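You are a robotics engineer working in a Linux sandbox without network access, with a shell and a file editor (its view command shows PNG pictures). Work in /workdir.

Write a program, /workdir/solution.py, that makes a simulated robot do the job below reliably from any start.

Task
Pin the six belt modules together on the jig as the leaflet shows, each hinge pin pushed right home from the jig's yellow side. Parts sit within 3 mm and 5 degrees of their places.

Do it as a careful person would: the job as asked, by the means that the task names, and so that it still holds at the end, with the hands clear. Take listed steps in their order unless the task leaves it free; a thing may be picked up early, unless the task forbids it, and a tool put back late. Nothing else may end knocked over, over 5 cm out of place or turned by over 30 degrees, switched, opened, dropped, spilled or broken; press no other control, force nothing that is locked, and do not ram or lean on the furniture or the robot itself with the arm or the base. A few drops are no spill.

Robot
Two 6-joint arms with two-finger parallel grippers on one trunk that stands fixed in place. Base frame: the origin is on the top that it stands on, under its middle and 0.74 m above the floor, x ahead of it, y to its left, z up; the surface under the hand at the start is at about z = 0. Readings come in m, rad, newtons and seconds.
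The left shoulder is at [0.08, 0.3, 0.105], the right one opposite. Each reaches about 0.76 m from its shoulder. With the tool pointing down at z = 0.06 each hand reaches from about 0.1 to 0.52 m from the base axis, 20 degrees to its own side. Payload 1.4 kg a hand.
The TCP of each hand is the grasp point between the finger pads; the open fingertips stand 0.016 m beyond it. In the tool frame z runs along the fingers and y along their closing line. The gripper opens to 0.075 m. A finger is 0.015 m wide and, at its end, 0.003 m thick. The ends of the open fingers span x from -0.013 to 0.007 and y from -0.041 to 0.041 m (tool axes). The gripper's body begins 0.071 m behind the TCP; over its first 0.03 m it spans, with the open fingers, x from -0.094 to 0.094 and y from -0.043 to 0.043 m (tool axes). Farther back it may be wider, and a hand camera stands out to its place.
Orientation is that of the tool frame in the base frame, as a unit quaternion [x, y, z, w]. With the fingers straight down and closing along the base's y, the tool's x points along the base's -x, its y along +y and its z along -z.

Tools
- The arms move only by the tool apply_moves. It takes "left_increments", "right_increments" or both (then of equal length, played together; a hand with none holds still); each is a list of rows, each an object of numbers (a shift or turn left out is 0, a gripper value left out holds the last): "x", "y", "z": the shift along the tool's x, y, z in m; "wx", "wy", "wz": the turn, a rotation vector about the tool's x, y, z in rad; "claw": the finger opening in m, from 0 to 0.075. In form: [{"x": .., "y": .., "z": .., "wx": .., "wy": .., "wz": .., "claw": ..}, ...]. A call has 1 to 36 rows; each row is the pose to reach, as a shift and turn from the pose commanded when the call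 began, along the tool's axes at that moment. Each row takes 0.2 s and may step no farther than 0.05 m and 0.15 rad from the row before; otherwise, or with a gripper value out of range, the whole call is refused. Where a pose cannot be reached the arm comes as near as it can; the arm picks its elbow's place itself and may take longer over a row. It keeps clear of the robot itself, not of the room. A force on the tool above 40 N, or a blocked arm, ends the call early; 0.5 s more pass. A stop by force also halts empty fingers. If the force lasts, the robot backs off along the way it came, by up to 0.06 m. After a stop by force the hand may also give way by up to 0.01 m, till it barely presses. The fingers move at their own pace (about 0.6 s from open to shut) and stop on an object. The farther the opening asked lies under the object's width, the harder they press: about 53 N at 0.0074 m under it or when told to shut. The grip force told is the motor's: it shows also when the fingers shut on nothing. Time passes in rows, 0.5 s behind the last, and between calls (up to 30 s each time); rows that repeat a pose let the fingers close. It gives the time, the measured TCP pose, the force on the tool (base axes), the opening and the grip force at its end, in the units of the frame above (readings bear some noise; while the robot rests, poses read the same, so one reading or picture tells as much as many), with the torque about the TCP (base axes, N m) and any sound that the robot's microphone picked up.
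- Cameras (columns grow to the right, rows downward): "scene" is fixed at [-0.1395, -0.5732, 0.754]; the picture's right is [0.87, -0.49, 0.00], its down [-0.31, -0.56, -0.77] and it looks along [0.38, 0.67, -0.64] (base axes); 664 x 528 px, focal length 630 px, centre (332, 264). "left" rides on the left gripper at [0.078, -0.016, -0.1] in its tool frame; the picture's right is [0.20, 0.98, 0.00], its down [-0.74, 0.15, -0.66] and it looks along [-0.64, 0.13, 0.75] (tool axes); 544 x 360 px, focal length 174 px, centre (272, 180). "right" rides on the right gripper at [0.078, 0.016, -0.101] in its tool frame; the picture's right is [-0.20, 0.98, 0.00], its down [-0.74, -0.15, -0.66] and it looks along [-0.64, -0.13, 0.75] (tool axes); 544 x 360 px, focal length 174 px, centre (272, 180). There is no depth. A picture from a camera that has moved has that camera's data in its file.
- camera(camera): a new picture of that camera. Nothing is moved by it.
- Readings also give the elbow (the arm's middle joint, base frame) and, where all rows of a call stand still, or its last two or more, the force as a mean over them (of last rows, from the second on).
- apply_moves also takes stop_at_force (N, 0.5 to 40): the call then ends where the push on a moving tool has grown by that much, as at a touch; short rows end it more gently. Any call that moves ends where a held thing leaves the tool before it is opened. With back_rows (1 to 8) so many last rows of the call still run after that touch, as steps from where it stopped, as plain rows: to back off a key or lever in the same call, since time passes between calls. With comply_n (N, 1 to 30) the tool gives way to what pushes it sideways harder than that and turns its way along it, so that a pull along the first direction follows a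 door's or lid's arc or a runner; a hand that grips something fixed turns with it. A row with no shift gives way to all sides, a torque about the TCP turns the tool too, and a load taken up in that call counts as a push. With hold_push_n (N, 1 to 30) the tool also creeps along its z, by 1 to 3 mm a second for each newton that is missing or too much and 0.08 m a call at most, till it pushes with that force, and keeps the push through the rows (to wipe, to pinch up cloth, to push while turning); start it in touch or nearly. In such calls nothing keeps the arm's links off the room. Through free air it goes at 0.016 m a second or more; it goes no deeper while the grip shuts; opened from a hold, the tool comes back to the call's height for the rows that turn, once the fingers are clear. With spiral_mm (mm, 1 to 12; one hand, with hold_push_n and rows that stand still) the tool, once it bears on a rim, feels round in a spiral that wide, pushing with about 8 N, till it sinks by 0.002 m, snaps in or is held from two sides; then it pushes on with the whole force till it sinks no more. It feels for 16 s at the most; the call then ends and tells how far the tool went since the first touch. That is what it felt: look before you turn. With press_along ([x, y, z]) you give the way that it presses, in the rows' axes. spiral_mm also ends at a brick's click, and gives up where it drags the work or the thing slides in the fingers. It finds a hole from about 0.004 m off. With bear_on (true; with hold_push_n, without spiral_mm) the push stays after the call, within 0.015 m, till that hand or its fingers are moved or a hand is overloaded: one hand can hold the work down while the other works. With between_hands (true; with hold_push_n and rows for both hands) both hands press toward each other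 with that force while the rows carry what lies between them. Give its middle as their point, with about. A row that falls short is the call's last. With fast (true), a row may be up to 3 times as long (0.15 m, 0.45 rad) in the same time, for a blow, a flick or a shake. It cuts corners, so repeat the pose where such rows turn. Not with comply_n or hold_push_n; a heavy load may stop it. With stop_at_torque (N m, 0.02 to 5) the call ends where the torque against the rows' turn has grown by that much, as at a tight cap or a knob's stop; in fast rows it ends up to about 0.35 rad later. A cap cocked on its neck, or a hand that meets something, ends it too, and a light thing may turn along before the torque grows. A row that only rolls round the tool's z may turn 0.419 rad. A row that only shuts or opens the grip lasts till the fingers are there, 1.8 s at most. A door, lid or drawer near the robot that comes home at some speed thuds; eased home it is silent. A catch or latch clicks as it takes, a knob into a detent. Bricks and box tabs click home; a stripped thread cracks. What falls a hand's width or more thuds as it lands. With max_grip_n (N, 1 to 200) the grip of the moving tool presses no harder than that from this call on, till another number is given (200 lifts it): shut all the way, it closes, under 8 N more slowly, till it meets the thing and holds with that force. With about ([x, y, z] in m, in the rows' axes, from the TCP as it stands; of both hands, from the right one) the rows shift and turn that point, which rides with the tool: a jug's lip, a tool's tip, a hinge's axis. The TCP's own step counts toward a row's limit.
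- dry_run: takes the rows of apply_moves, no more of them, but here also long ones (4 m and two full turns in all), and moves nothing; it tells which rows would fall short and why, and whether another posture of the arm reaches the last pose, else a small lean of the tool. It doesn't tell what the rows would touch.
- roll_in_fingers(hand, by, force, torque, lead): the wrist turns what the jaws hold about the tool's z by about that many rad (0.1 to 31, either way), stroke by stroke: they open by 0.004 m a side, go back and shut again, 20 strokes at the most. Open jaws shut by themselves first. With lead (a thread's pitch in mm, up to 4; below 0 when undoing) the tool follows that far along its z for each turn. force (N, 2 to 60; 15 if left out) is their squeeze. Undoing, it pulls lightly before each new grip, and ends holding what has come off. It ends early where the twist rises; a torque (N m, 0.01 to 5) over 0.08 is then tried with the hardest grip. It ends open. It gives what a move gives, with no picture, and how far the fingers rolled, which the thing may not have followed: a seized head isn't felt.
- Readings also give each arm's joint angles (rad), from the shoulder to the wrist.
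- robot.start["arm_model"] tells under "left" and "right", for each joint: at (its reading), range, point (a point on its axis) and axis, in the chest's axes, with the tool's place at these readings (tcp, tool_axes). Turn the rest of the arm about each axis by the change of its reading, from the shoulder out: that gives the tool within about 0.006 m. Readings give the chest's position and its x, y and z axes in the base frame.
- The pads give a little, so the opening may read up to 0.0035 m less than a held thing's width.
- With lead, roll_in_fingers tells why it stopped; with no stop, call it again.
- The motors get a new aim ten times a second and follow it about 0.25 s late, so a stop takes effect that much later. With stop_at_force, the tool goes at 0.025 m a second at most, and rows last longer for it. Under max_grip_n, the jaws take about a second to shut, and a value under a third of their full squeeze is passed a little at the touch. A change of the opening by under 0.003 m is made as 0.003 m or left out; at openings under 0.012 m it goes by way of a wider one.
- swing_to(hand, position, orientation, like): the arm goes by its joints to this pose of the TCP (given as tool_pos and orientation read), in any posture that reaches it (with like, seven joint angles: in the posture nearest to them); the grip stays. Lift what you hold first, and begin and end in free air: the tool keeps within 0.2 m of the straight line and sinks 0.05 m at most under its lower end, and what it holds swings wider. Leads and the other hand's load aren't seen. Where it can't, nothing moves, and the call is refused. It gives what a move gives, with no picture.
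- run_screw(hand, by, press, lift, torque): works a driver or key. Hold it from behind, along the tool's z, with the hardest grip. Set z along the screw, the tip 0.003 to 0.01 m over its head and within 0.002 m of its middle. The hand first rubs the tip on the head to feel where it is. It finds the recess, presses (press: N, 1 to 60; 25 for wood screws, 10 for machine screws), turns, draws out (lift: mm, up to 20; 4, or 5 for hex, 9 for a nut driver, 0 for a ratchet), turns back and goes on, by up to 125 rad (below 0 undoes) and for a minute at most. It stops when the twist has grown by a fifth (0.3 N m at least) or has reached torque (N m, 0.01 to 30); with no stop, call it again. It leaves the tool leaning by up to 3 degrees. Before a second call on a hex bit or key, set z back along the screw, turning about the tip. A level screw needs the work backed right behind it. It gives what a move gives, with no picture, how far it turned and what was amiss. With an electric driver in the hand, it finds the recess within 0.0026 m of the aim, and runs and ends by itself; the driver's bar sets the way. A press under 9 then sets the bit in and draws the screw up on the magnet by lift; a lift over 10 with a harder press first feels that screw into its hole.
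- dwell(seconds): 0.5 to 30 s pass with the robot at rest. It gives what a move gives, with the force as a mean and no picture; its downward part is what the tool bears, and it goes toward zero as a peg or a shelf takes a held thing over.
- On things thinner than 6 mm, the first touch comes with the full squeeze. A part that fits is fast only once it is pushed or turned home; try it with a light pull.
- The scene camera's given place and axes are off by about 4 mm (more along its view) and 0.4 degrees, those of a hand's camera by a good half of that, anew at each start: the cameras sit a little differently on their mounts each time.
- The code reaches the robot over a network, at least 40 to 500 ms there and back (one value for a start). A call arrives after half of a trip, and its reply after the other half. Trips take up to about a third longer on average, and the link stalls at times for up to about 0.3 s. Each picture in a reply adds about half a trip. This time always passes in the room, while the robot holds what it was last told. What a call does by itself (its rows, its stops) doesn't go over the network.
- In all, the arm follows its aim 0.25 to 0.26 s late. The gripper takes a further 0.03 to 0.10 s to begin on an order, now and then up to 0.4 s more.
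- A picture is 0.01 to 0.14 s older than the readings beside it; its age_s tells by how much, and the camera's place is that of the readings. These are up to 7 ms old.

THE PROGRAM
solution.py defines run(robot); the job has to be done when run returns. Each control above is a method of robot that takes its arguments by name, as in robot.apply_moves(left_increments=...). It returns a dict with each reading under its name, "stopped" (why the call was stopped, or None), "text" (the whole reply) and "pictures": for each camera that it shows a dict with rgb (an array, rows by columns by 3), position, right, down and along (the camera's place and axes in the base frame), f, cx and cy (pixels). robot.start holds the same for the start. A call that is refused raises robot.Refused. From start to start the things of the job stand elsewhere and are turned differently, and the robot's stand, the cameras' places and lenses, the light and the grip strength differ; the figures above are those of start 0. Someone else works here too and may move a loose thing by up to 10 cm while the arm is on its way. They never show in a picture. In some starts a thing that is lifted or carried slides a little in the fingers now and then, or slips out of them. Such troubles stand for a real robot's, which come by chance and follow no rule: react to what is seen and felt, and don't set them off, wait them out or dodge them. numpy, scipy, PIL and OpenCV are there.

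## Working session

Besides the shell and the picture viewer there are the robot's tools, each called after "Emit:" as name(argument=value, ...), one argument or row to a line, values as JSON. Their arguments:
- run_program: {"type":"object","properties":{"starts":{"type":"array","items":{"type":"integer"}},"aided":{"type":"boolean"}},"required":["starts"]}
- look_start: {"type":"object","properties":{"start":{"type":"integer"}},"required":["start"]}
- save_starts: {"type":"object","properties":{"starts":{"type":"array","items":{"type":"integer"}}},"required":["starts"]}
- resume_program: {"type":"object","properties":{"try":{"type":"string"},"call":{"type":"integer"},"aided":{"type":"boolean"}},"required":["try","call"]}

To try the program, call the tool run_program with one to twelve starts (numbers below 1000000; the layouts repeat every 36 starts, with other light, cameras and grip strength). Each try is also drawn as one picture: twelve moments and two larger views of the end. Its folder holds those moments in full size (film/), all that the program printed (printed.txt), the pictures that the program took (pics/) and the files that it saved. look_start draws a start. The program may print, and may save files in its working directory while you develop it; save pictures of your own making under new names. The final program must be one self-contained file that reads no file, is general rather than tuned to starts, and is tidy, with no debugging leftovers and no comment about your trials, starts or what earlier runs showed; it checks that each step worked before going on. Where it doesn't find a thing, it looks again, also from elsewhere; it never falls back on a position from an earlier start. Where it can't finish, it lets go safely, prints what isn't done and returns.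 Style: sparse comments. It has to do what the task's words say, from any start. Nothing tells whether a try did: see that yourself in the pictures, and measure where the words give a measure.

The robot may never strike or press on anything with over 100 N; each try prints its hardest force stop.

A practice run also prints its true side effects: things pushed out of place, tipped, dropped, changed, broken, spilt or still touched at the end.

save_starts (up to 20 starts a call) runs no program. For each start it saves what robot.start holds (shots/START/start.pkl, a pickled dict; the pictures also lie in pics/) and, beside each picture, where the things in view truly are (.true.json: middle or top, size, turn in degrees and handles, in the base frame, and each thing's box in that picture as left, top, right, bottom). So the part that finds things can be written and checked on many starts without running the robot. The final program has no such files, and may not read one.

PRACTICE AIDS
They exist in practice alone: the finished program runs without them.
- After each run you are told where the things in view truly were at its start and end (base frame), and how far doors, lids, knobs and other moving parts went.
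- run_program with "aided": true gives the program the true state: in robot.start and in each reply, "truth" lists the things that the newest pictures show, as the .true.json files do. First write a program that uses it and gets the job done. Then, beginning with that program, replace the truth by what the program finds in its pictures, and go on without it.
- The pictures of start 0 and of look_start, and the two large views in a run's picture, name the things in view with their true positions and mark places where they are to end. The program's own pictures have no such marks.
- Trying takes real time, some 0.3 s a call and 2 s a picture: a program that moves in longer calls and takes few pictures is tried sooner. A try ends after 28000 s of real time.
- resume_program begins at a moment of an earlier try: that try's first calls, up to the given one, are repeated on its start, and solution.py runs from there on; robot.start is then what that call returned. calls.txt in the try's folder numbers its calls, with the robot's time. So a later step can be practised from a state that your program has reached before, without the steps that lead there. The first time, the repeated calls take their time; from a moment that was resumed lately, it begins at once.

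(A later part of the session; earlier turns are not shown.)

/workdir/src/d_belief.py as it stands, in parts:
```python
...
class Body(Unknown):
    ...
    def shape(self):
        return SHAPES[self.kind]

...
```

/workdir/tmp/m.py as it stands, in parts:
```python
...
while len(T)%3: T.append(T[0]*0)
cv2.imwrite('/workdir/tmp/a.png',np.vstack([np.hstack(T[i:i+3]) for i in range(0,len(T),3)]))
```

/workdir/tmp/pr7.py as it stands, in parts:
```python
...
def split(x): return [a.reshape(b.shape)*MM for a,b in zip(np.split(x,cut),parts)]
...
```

Emit:
run_program(
  starts=[1024,1025,1026,1027,1028,1029,1030,1031,1032,1033,1034,1035],
)

```text
start 1024: the program ran to its end; ended at 938 s after 427 calls; force stops 0; side effects: none; picture: runs/046_start1024/film.png
truly, at the start (base frame, m): belt module middle [0.117, 0.088, 0.008], turned 2.0 degrees; flight module middle [0.362, 0.18, 0.022], turned 81.0 degrees; belt module middle [0.318, 0.069, 0.008], turned -39.0 degrees; belt module middle [0.229, 0.121, 0.008], turned -111.0 degrees; flight module middle [0.249, 0.246, 0.022], turned 97.0 degrees; belt module middle [0.401, 0.331, 0.008], turned 152.0 degrees; hinge pin middle [0.267, -0.353, 0.021], turned -90.0 degrees; hinge pin middle [0.267, -0.398, 0.021], turned -90.0 degrees; hinge pin middle [0.267, -0.439, 0.021], turned -90.0 degrees; hinge pin middle [0.267, -0.484, 0.021], turned -90.0 degrees; hinge pin middle [0.267, -0.525, 0.021], turned -90.0 degrees; leaflet middle [0.542, -0.104, 0.133], turned -75.0 degrees
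truly, at the end (base frame, m): belt module middle [0.255, -0.055, 0.044], turned 92.0 degrees; flight module middle [0.255, -0.093, 0.058], turned -89.0 degrees; belt module middle [0.255, -0.131, 0.044], turned -90.0 degrees; flight module middle [0.255, -0.207, 0.058], turned 90.0 degrees; belt module middle [0.255, -0.169, 0.044], turned 90.0 degrees; hinge pin middle [0.25, -0.074, 0.044], turned -89.0 degrees; hinge pin middle [0.25, -0.112, 0.044], turned -89.0 degrees; hinge pin middle [0.25, -0.226, 0.044], turned -90.0 degrees; hinge pin middle [0.25, -0.188, 0.044], turned -90.0 degrees; hinge pin middle [0.25, -0.15, 0.044], turned -90.0 degrees
The belt is pinned.

start 1025: the program ran to its end; ended at 959 s after 439 calls; force stops 0; side effects: none; picture: runs/046_start1025/film.png
truly, at the start (base frame, m): belt module middle [0.183, 0.461, 0.008], turned -4.0 degrees; flight module middle [0.557, 0.561, 0.022], turned -47.0 degrees; belt module middle [0.377, 0.527, 0.008], turned -173.0 degrees; belt module middle [0.257, 0.491, 0.008], turned -88.0 degrees; flight module middle [0.126, 0.67, 0.022], turned -137.0 degrees; belt module middle [0.461, 0.626, 0.008], turned -119.0 degrees; hinge pin middle [0.267, 0.047, 0.021], turned -90.0 degrees; hinge pin middle [0.267, 0.002, 0.021], turned -90.0 degrees; hinge pin middle [0.267, -0.039, 0.021], turned -90.0 degrees; hinge pin middle [0.267, -0.084, 0.021], turned -90.0 degrees; hinge pin middle [0.267, -0.125, 0.021], turned -90.0 degrees; leaflet middle [0.455, 0.215, 0.133], turned -78.0 degrees
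truly, at the end (base frame, m): belt module middle [0.255, 0.269, 0.044], turned -89.0 degrees; flight module middle [0.255, 0.193, 0.058], turned 92.0 degrees; belt module middle [0.255, 0.231, 0.044], turned 91.0 degrees; belt module middle [0.255, 0.345, 0.044], turned -88.0 degrees; flight module middle [0.255, 0.307, 0.058], turned 91.0 degrees; belt module middle [0.255, 0.155, 0.044], turned 90.0 degrees; hinge pin middle [0.249, 0.288, 0.044], turned -89.0 degrees; hinge pin middle [0.25, 0.326, 0.044], turned -89.0 degrees; hinge pin middle [0.249, 0.25, 0.044], turned -89.0 degrees; hinge pin middle [0.25, 0.212, 0.044], turned -88.0 degrees; hinge pin middle [0.25, 0.174, 0.044], turned -89.0 degrees
Setback while module 6 is not on the jig: the left arm fell short: stopped in row 16 (left hand): the held thing left the tool; the commanded pose is now the measured one.
The belt is pinned.

start 1026: the program ran to its end; ended at 831 s after 420 calls; force stops 0; side effects: none; picture: runs/046_start1026/film.png
truly, at the start (base frame, m): belt module middle [0.16, 0.155, 0.008], turned -53.0 degrees; flight module middle [0.484, 0.277, 0.022], turned 152.0 degrees; belt module middle [0.303, 0.263, 0.008], turned -94.0 degrees; belt module middle [0.174, 0.373, 0.008], turned -2.0 degrees; flight module middle [0.334, 0.343, 0.022], turned -159.0 degrees; belt module middle [0.421, 0.411, 0.008], turned 9.0 degrees; hinge pin middle [0.267, -0.153, 0.021], turned -90.0 degrees; hinge pin middle [0.267, -0.284, 0.021], turned -90.0 degrees; hinge pin middle [0.267, -0.325, 0.021], turned -90.0 degrees; leaflet middle [0.479, -0.009, 0.133], turned -83.0 degrees
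truly, at the end (base frame, m): belt module middle [0.255, 0.031, 0.044], turned -88.0 degrees; flight module middle [0.255, -0.007, 0.058], turned 91.0 degrees; belt module middle [0.255, 0.145, 0.044], turned -89.0 degrees; belt module middle [0.255, -0.045, 0.044], turned -89.0 degrees; flight module middle [0.255, 0.107, 0.058], turned 91.0 degrees; belt module middle [0.255, 0.069, 0.044], turned -89.0 degrees; hinge pin middle [0.25, 0.126, 0.044], turned -89.0 degrees; hinge pin middle [0.25, 0.088, 0.044], turned -89.0 degrees; hinge pin middle [0.25, 0.05, 0.044], turned -88.0 degrees; hinge pin middle [0.25, -0.026, 0.044], turned -89.0 degrees; hinge pin middle [0.25, 0.012, 0.044], turned -89.0 degrees
The belt is pinned.

start 1027: the program ran to its end; ended at 1074 s after 501 calls; force stops 0; side effects: none; picture: runs/046_start1027/film.png
truly, at the start (base frame, m): belt module middle [0.216, -0.009, 0.008], turned 138.0 degrees; flight module middle [0.109, -0.021, 0.022], turned 142.0 degrees; belt module middle [0.331, -0.056, 0.008], turned -5.0 degrees; belt module middle [0.048, 0.111, 0.008], turned 170.0 degrees; flight module middle [0.317, 0.085, 0.022], turned 26.0 degrees; belt module middle [0.31, 0.239, 0.008], turned -18.0 degrees; hinge pin middle [0.217, -0.453, 0.021], turned -90.0 degrees; hinge pin middle [0.217, -0.498, 0.021], turned -90.0 degrees; hinge pin middle [0.217, -0.539, 0.021], turned -90.0 degrees; hinge pin middle [0.217, -0.584, 0.021], turned -90.0 degrees; hinge pin middle [0.217, -0.625, 0.021], turned -90.0 degrees; leaflet middle [0.501, -0.299, 0.133], turned -95.0 degrees
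truly, at the end (base frame, m): belt module middle [0.205, -0.155, 0.044], turned 92.0 degrees; flight module middle [0.205, -0.307, 0.058], turned 90.0 degrees; belt module middle [0.205, -0.231, 0.044], turned 90.0 degrees; belt module middle [0.205, -0.269, 0.044], turned 90.0 degrees; flight module middle [0.205, -0.193, 0.058], turned 90.0 degrees; belt module middle [0.205, -0.345, 0.044], turned 91.0 degrees; hinge pin middle [0.2, -0.174, 0.044], turned -89.0 degrees; hinge pin middle [0.2, -0.25, 0.044], turned -90.0 degrees; hinge pin middle [0.2, -0.212, 0.044], turned -90.0 degrees; hinge pin middle [0.199, -0.326, 0.044], turned -90.0 degrees; hinge pin middle [0.2, -0.288, 0.044], turned -90.0 degrees
The belt is pinned.

start 1028: the program ran to its end; ended at 1067 s after 456 calls; force stops 0; side effects: none; picture: runs/046_start1028/film.png
truly, at the start (base frame, m): belt module middle [0.126, -0.003, 0.008], turned 141.0 degrees; flight module middle [0.467, 0.2, 0.022], turned 55.0 degrees; belt module middle [0.367, 0.16, 0.008], turned 80.0 degrees; belt module middle [0.088, 0.111, 0.008], turned 114.0 degrees; flight module middle [0.195, 0.362, 0.022], turned -64.0 degrees; belt module middle [0.345, 0.284, 0.008], turned 172.0 degrees; hinge pin middle [0.267, -0.253, 0.021], turned -90.0 degrees; hinge pin middle [0.267, -0.298, 0.021], turned -90.0 degrees; hinge pin middle [0.267, -0.339, 0.021], turned -90.0 degrees; hinge pin middle [0.267, -0.384, 0.021], turned -90.0 degrees; hinge pin middle [0.267, -0.425, 0.021], turned -90.0 degrees; leaflet middle [0.553, -0.087, 0.133], turned -102.0 degrees
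truly, at the end (base frame, m): belt module middle [0.255, -0.145, 0.044], turned -89.0 degrees; flight module middle [0.255, 0.007, 0.058], turned 92.0 degrees; belt module middle [0.255, 0.045, 0.044], turned -89.0 degrees; belt module middle [0.255, -0.069, 0.044], turned 91.0 degrees; flight module middle [0.255, -0.107, 0.058], turned 90.0 degrees; belt module middle [0.255, -0.031, 0.044], turned 91.0 degrees; hinge pin middle [0.249, -0.088, 0.044], turned -90.0 degrees; hinge pin middle [0.25, 0.026, 0.044], turned -88.0 degrees; hinge pin middle [0.25, -0.05, 0.044], turned -89.0 degrees; hinge pin middle [0.25, -0.012, 0.044], turned 92.0 degrees; hinge pin middle [0.25, -0.126, 0.044], turned -90.0 degrees
Setback while pin 3 is not home: the right arm fell short: stopped in row 7 (right hand): the held thing left the tool; the commanded pose is now the measured one.
Setback while pin 2 is not home: the right arm fell short: stopped in row 12 (right hand): the held thing left the tool; the commanded pose is now the measured one.
The belt is pinned.

start 1029: the program ran to its end; ended at 859 s after 427 calls; force stops 0; side effects: none; picture: runs/046_start1029/film.png
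truly, at the start (base frame, m): belt module middle [0.175, -0.022, 0.008], turned 158.0 degrees; flight module middle [0.328, 0.028, 0.022], turned -164.0 degrees; belt module middle [0.34, -0.076, 0.008], turned 114.0 degrees; belt module middle [0.297, 0.121, 0.008], turned -73.0 degrees; flight module middle [0.317, 0.223, 0.022], turned -24.0 degrees; belt module middle [0.42, 0.169, 0.008], turned 3.0 degrees; hinge pin middle [0.267, -0.403, 0.021], turned -90.0 degrees; hinge pin middle [0.267, -0.448, 0.021], turned -90.0 degrees; hinge pin middle [0.267, -0.489, 0.021], turned -90.0 degrees; hinge pin middle [0.267, -0.534, 0.021], turned -90.0 degrees; hinge pin middle [0.267, -0.575, 0.021], turned -90.0 degrees
truly, at the end (base frame, m): belt module middle [0.255, -0.105, 0.044], turned 92.0 degrees; flight module middle [0.255, -0.143, 0.058], turned -89.0 degrees; belt module middle [0.255, -0.219, 0.044], turned 90.0 degrees; belt module middle [0.255, -0.181, 0.044], turned -90.0 degrees; flight module middle [0.255, -0.257, 0.058], turned -90.0 degrees; belt module middle [0.255, -0.295, 0.044], turned -90.0 degrees; hinge pin middle [0.25, -0.276, 0.044], turned -90.0 degrees; hinge pin middle [0.25, -0.124, 0.044], turned -88.0 degrees
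Setback while module 3 is not on the jig: something is not where it was.
The belt is pinned.

start 1030: the program ran to its end; ended at 1105 s after 566 calls; force stops 0; side effects: none; picture: runs/046_start1030/film.png
truly, at the start (base frame, m): belt module middle [0.186, 0.456, 0.008], turned 155.0 degrees; flight module middle [0.445, 0.523, 0.022], turned -137.0 degrees; belt module middle [0.299, 0.476, 0.008], turned 78.0 degrees; belt module middle [0.251, 0.586, 0.008], turned -23.0 degrees; flight module middle [0.085, 0.747, 0.022], turned -170.0 degrees; belt module middle [0.251, 0.701, 0.008], turned 134.0 degrees; hinge pin middle [0.267, 0.047, 0.021], turned -90.0 degrees; hinge pin middle [0.267, 0.002, 0.021], turned -90.0 degrees; hinge pin middle [0.267, -0.039, 0.021], turned -90.0 degrees; hinge pin middle [0.267, -0.084, 0.021], turned -90.0 degrees; hinge pin middle [0.267, -0.125, 0.021], turned -90.0 degrees
truly, at the end (base frame, m): belt module middle [0.255, 0.231, 0.044], turned 91.0 degrees; flight module middle [0.255, 0.193, 0.058], turned 92.0 degrees; belt module middle [0.255, 0.345, 0.044], turned 92.0 degrees; belt module middle [0.255, 0.269, 0.044], turned 91.0 degrees; flight module middle [0.255, 0.307, 0.058], turned -89.0 degrees; belt module middle [0.255, 0.155, 0.044], turned 90.0 degrees; hinge pin middle [0.249, 0.288, 0.044], turned -89.0 degrees; hinge pin middle [0.25, 0.326, 0.044], turned -89.0 degrees; hinge pin middle [0.25, 0.25, 0.044], turned -89.0 degrees; hinge pin middle [0.249, 0.212, 0.044], turned -88.0 degrees; hinge pin middle [0.25, 0.174, 0.044], turned -89.0 degrees
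Setback while pin 4 is not home: a pin does not find its hole.
Setback while pin 4 is not home: a part is not in the fingers as it was.
The belt is pinned.

start 1031: the program ran to its end; ended at 824 s after 430 calls; force stops 0; side effects: none; picture: runs/046_start1031/film.png
truly, at the start (base frame, m): belt module middle [0.123, 0.159, 0.008], turned -54.0 degrees; flight module middle [0.396, 0.167, 0.022], turned -92.0 degrees; belt module middle [0.356, 0.074, 0.008], turned -56.0 degrees; belt module middle [0.229, 0.229, 0.008], turned 109.0 degrees; flight module middle [0.242, 0.357, 0.022], turned 66.0 degrees; belt module middle [0.343, 0.328, 0.008], turned -6.0 degrees; hinge pin middle [0.267, -0.253, 0.021], turned -90.0 degrees; hinge pin middle [0.267, -0.298, 0.021], turned -90.0 degrees; hinge pin middle [0.267, -0.339, 0.021], turned -90.0 degrees; hinge pin middle [0.267, -0.384, 0.021], turned -90.0 degrees; hinge pin middle [0.267, -0.425, 0.021], turned -90.0 degrees; leaflet middle [0.536, -0.101, 0.133], turned -89.0 degrees
truly, at the end (base frame, m): belt module middle [0.255, -0.145, 0.044], turned -90.0 degrees; flight module middle [0.255, -0.107, 0.058], turned -89.0 degrees; belt module middle [0.255, -0.069, 0.044], turned -90.0 degrees; belt module middle [0.255, 0.045, 0.044], turned 91.0 degrees; flight module middle [0.255, 0.007, 0.058], turned -88.0 degrees; belt module middle [0.255, -0.031, 0.044], turned -90.0 degrees; hinge pin middle [0.249, -0.05, 0.044], turned -90.0 degrees; hinge pin middle [0.25, -0.012, 0.044], turned -89.0 degrees; hinge pin middle [0.25, 0.026, 0.044], turned -88.0 degrees; hinge pin middle [0.25, -0.088, 0.044], turned -90.0 degrees
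Setback while pin 4 is not home: the fingers met something beside a part.
The belt is pinned.

start 1032: the program ran to its end; ended at 752 s after 393 calls; force stops 0; side effects: none; picture: runs/046_start1032/film.png
truly, at the start (base frame, m): belt module middle [0.103, 0.134, 0.008], turned 154.0 degrees; flight module middle [0.404, 0.268, 0.022], turned 153.0 degrees; belt module middle [0.436, 0.176, 0.008], turned 96.0 degrees; belt module middle [0.163, 0.248, 0.008], turned -32.0 degrees; flight module middle [0.275, 0.31, 0.022], turned -40.0 degrees; belt module middle [0.37, 0.43, 0.008], turned -167.0 degrees; hinge pin middle [0.267, -0.253, 0.021], turned -90.0 degrees; hinge pin middle [0.267, -0.298, 0.021], turned -90.0 degrees; hinge pin middle [0.267, -0.339, 0.021], turned -90.0 degrees; hinge pin middle [0.267, -0.384, 0.021], turned -90.0 degrees; hinge pin middle [0.267, -0.425, 0.021], turned -90.0 degrees; leaflet middle [0.454, -0.135, 0.133], turned -81.0 degrees
truly, at the end (base frame, m): belt module middle [0.255, -0.069, 0.044], turned 90.0 degrees; flight module middle [0.255, -0.107, 0.058], turned 91.0 degrees; belt module middle [0.255, -0.031, 0.044], turned 90.0 degrees; belt module middle [0.255, -0.145, 0.044], turned -90.0 degrees; flight module middle [0.255, 0.007, 0.058], turned -88.0 degrees; belt module middle [0.255, 0.045, 0.044], turned 91.0 degrees; hinge pin middle [0.25, -0.05, 0.044], turned -90.0 degrees; hinge pin middle [0.25, -0.012, 0.044], turned -88.0 degrees; hinge pin middle [0.25, 0.026, 0.044], turned -88.0 degrees; hinge pin middle [0.25, -0.088, 0.044], turned -90.0 degrees
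The belt is pinned.

start 1033: the program ran to its end; ended at 878 s after 418 calls; force stops 0; side effects: none; picture: runs/046_start1033/film.png
truly, at the start (base frame, m): belt module middle [0.266, 0.311, 0.008], turned 130.0 degrees; flight module middle [0.382, 0.349, 0.022], turned -33.0 degrees; belt module middle [0.415, 0.242, 0.008], turned -150.0 degrees; flight module middle [0.226, 0.545, 0.022], turned -148.0 degrees; belt module middle [0.337, 0.465, 0.008], turned -24.0 degrees; hinge pin middle [0.267, -0.153, 0.021], turned -90.0 degrees; hinge pin middle [0.267, -0.198, 0.021], turned -90.0 degrees; hinge pin middle [0.267, -0.239, 0.021], turned -90.0 degrees; hinge pin middle [0.267, -0.284, 0.021], turned -90.0 degrees; hinge pin middle [0.267, -0.325, 0.021], turned -90.0 degrees; leaflet middle [0.436, -0.065, 0.133], turned -95.0 degrees
truly, at the end (base frame, m): belt module middle [0.255, 0.145, 0.044], turned 91.0 degrees; flight module middle [0.255, 0.107, 0.058], turned -89.0 degrees; belt module middle [0.255, 0.069, 0.044], turned 91.0 degrees; belt module middle [0.255, -0.045, 0.044], turned 90.0 degrees; flight module middle [0.255, -0.007, 0.058], turned 91.0 degrees; belt module middle [0.255, 0.031, 0.044], turned -88.0 degrees; hinge pin middle [0.249, 0.126, 0.044], turned -89.0 degrees; hinge pin middle [0.25, 0.088, 0.044], turned -89.0 degrees; hinge pin middle [0.25, 0.05, 0.044], turned -88.0 degrees; hinge pin middle [0.25, -0.026, 0.044], turned -89.0 degrees; hinge pin middle [0.25, 0.012, 0.044], turned -89.0 degrees
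The belt is pinned.

start 1034: the program ran to its end; ended at 1142 s after 485 calls; force stops 0; side effects: none; picture: runs/046_start1034/film.png
truly, at the start (base frame, m): belt module middle [0.108, -0.003, 0.008], turned -45.0 degrees; flight module middle [0.264, 0.09, 0.022], turned 176.0 degrees; belt module middle [0.294, -0.066, 0.008], turned -69.0 degrees; belt module middle [0.1, 0.124, 0.008], turned -100.0 degrees; flight module middle [0.216, 0.293, 0.022], turned -78.0 degrees; belt module middle [0.39, 0.17, 0.008], turned -66.0 degrees; hinge pin middle [0.217, -0.403, 0.021], turned -90.0 degrees; hinge pin middle [0.217, -0.448, 0.021], turned -90.0 degrees; hinge pin middle [0.217, -0.489, 0.021], turned -90.0 degrees; hinge pin middle [0.217, -0.534, 0.021], turned -90.0 degrees; hinge pin middle [0.217, -0.575, 0.021], turned -90.0 degrees; leaflet middle [0.49, -0.246, 0.133], turned -80.0 degrees
truly, at the end (base frame, m): belt module middle [0.205, -0.295, 0.044], turned -90.0 degrees; flight module middle [0.205, -0.143, 0.058], turned -90.0 degrees; belt module middle [0.205, -0.105, 0.044], turned -88.0 degrees; belt module middle [0.205, -0.219, 0.044], turned -90.0 degrees; flight module middle [0.205, -0.257, 0.058], turned -90.0 degrees; belt module middle [0.205, -0.181, 0.044], turned -90.0 degrees; hinge pin middle [0.2, -0.124, 0.044], turned -89.0 degrees; hinge pin middle [0.2, -0.162, 0.044], turned -90.0 degrees; hinge pin middle [0.2, -0.2, 0.044], turned -90.0 degrees; hinge pin middle [0.199, -0.276, 0.044], turned -90.0 degrees; hinge pin middle [0.2, -0.238, 0.044], turned -90.0 degrees
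The belt is pinned.

start 1035: the program ran to its end; ended at 873 s after 417 calls; force stops 0; side effects: none; picture: runs/046_start1035/film.png
truly, at the start (base frame, m): belt module middle [0.137, 0.058, 0.008], turned -95.0 degrees; flight module middle [0.411, 0.25, 0.022], turned -120.0 degrees; belt module middle [0.339, -0.01, 0.008], turned 94.0 degrees; belt module middle [0.289, 0.297, 0.008], turned 138.0 degrees; flight module middle [0.301, 0.44, 0.022], turned -135.0 degrees; belt module middle [0.55, 0.26, 0.008], turned 30.0 degrees; hinge pin middle [0.267, -0.253, 0.021], turned -90.0 degrees; hinge pin middle [0.267, -0.298, 0.021], turned -90.0 degrees; hinge pin middle [0.267, -0.339, 0.021], turned -90.0 degrees; hinge pin middle [0.267, -0.384, 0.021], turned -90.0 degrees; hinge pin middle [0.267, -0.425, 0.021], turned -90.0 degrees; leaflet middle [0.554, -0.097, 0.133], turned -70.0 degrees
truly, at the end (base frame, m): belt module middle [0.255, -0.031, 0.044], turned -90.0 degrees; flight module middle [0.255, -0.107, 0.058], turned 90.0 degrees; belt module middle [0.255, -0.145, 0.044], turned 90.0 degrees; belt module middle [0.255, 0.045, 0.044], turned 91.0 degrees; flight module middle [0.255, 0.007, 0.058], turned 92.0 degrees; belt module middle [0.255, -0.069, 0.044], turned -90.0 degrees; hinge pin middle [0.25, -0.088, 0.044], turned -90.0 degrees; hinge pin middle [0.25, -0.012, 0.044], turned -87.0 degrees; hinge pin middle [0.25, 0.026, 0.044], turned -88.0 degrees; hinge pin middle [0.25, -0.05, 0.044], turned -90.0 degrees; hinge pin middle [0.25, -0.126, 0.044], turned -90.0 degrees
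The belt is pinned.
```

```bash
cd /workdir && cat > tmp/last.py <<'E'
import sys,glob,cv2,numpy as np
rows=[]
for r in sys.argv[1:]:
    d=glob.glob(f'runs/{r}')[0]
    p=sorted(glob.glob(d+'/pics/*.png'),key=lambda f:int(f.split('/')[-1].split('_')[0]))[-3:]
    ims=[]
    for f in p:
        im=cv2.imread(f); h,w=im.shape[:2]
        im=cv2.resize(im[h//2-95:h//2+65,w//2-130:w//2+130],None,fx=2,fy=2,interpolation=cv2.INTER_CUBIC)
        cv2.putText(im,r[-4:]+' '+f.split('/')[-1],(5,18),0,.55,(0,255,255),2); ims.append(im)
    rows.append(np.hstack(ims))
cv2.imwrite('tmp/a.png',np.vstack(rows))
E
python tmp/last.py 046_start1024 046_start1028 046_start1029 046_start1031; cp tmp/a.png tmp/b.png; python tmp/last.py 046_start1032 045_start1013 045_start1017 045_start1020
```

```text
(no output)
```

View /workdir/tmp/b.png

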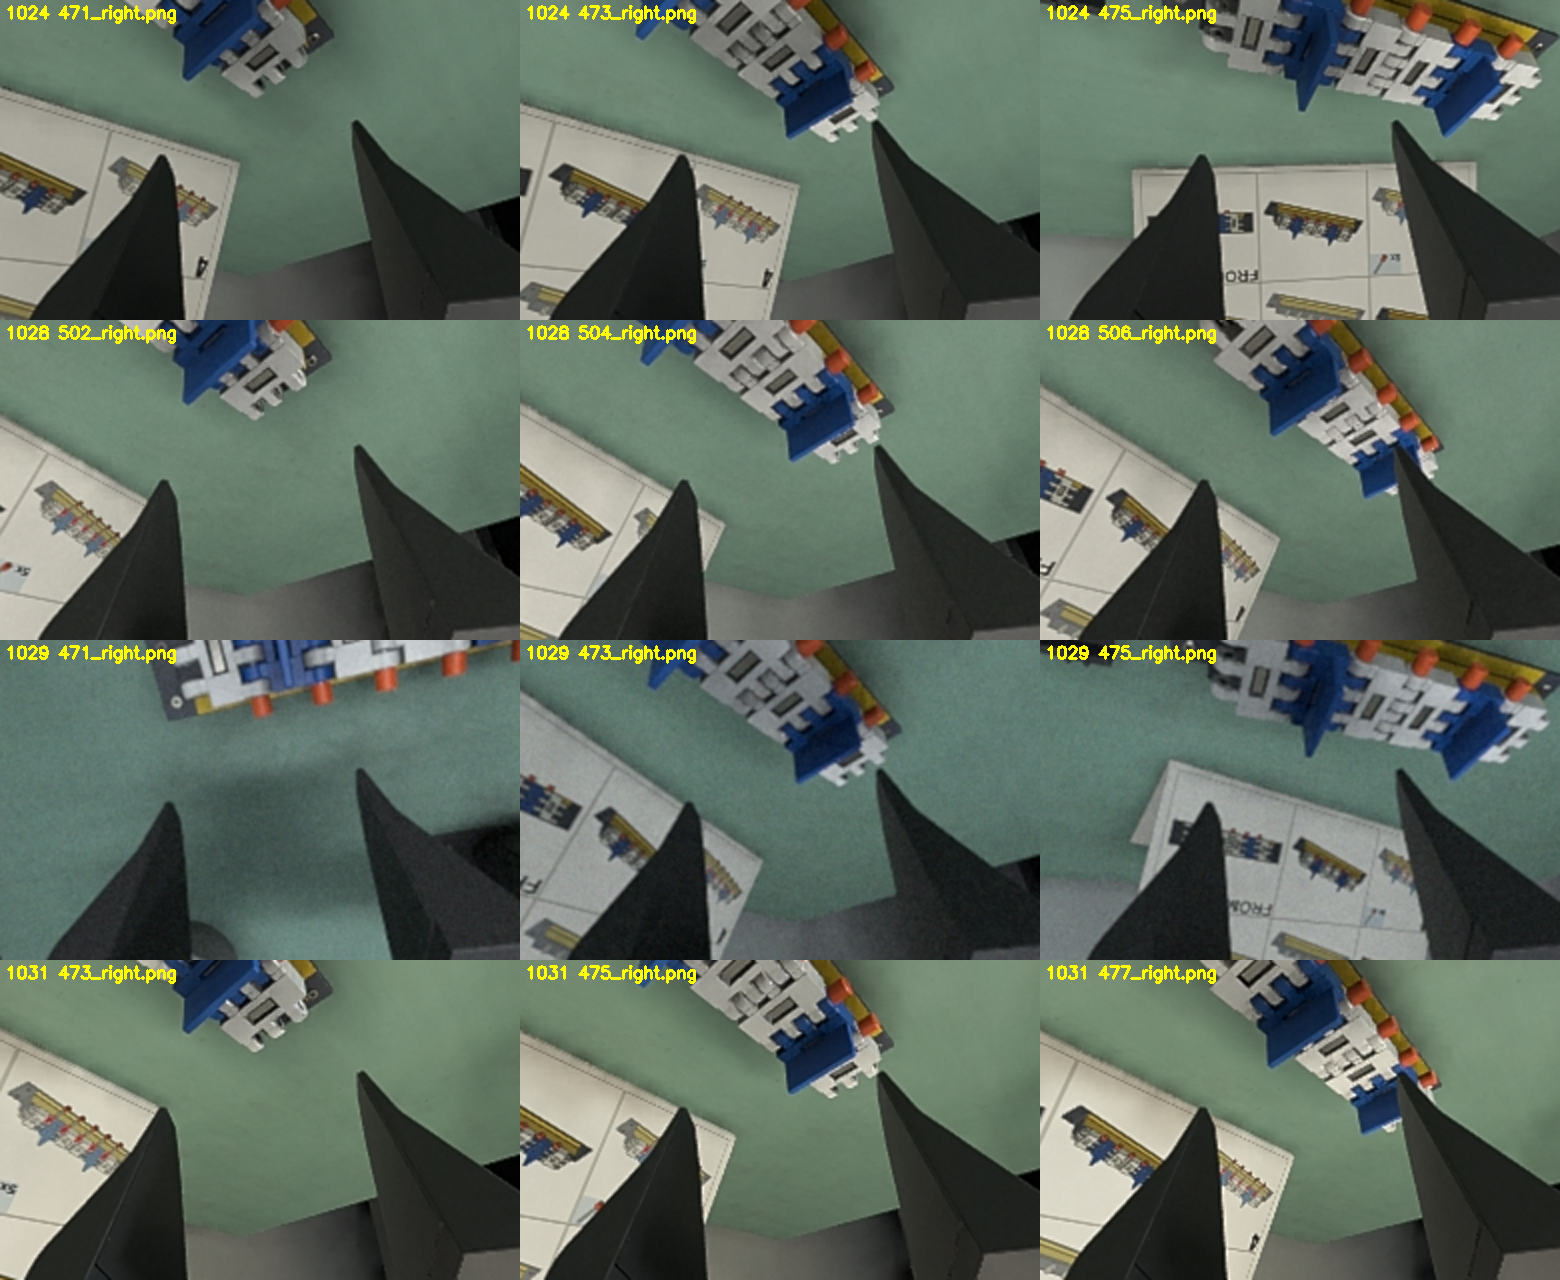

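View /workdir/tmp/a.png

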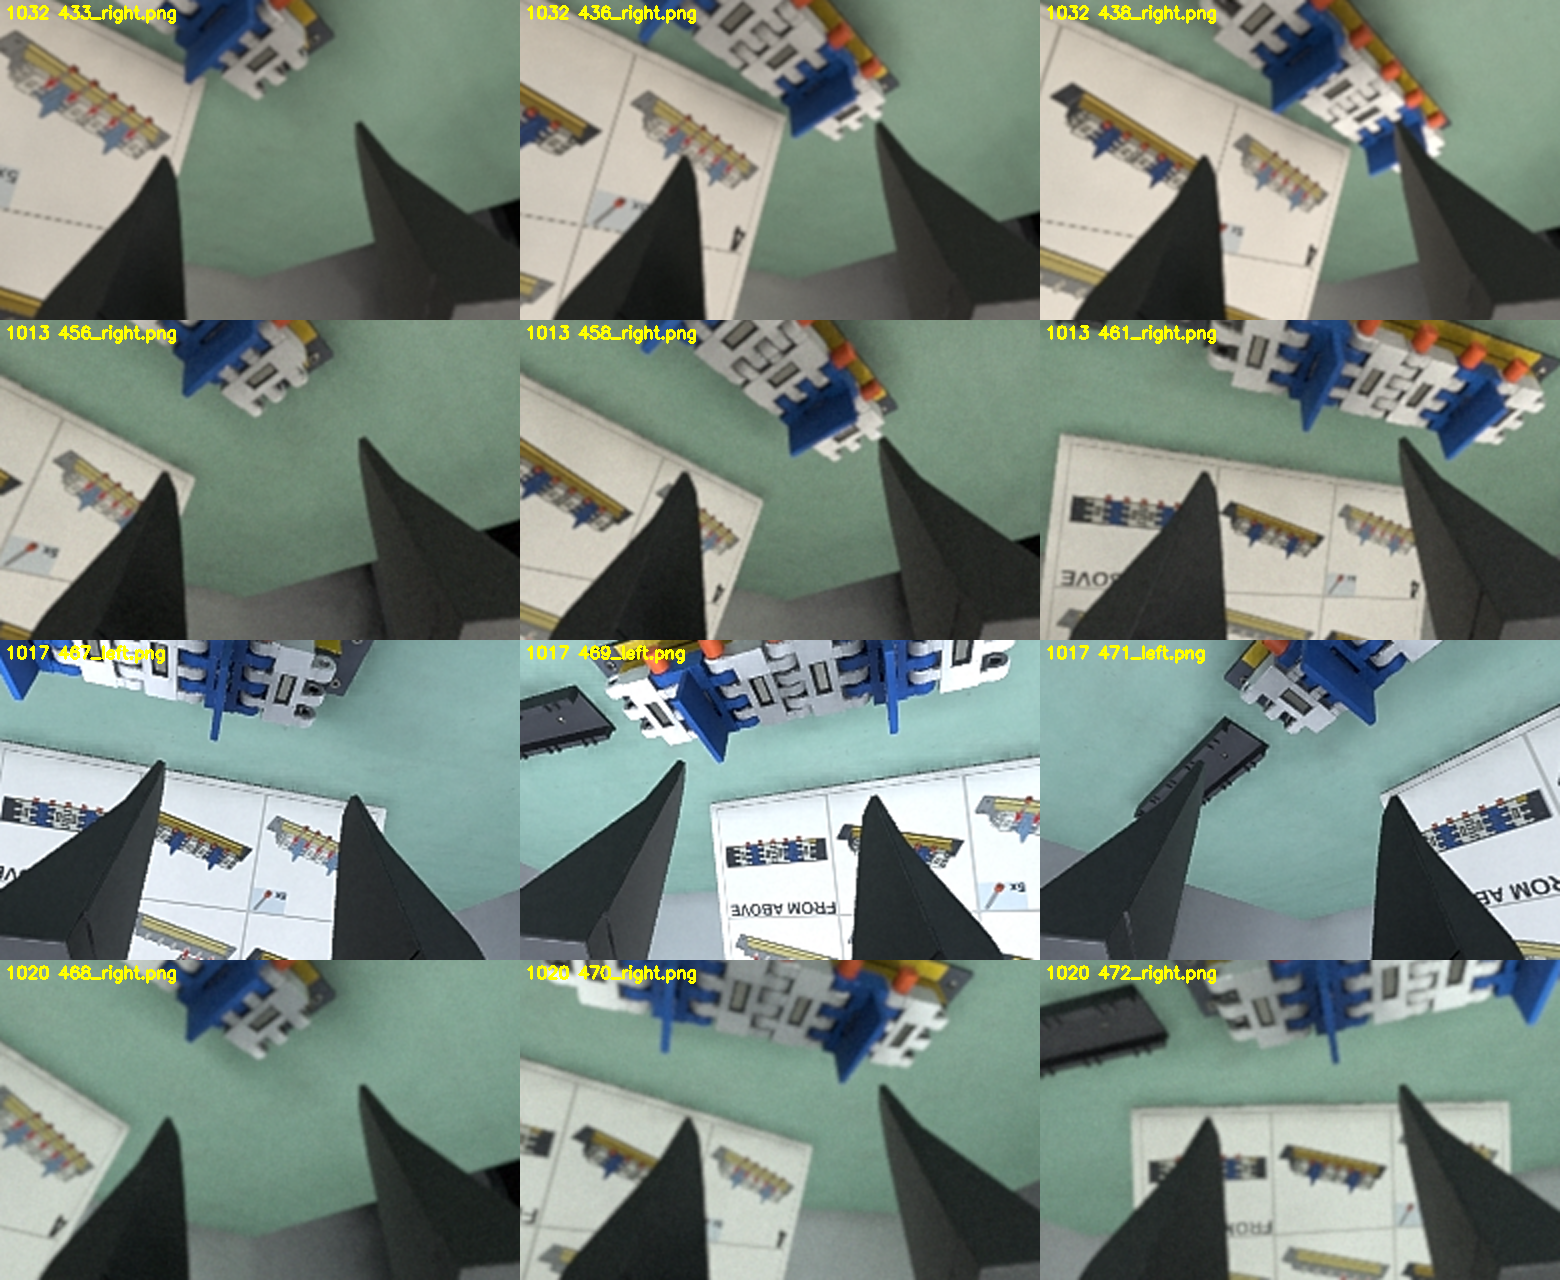

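```bash
cd /workdir && cat > tmp/last.py <<'E'
import sys,glob,cv2,numpy as np
ims=[]
for r in sys.argv[1:]:
    d=glob.glob(f'runs/*_start{r}')[-1]
    p=sorted(glob.glob(d+'/pics/*.png'),key=lambda f:int(f.split('/')[-1].split('_')[0]))[-2:]
    for f in p:
        im=cv2.imread(f); h,w=im.shape[:2]
        im=cv2.resize(im[10:175,w//2-135:w//2+135],None,fx=1.5,fy=1.5,interpolation=cv2.INTER_CUBIC)
        cv2.putText(im,r,(5,240),0,.55,(0,255,255),2); ims.append(im)
while len(ims)%4: ims.append(ims[0]*0)
cv2.imwrite('tmp/a.png',np.vstack([np.hstack(ims[i:i+4]) for i in range(0,len(ims),4)]))
E
python tmp/last.py 1024 1028 1029 1031 1032 1013 1017 1020
```

```text
(no output)
```

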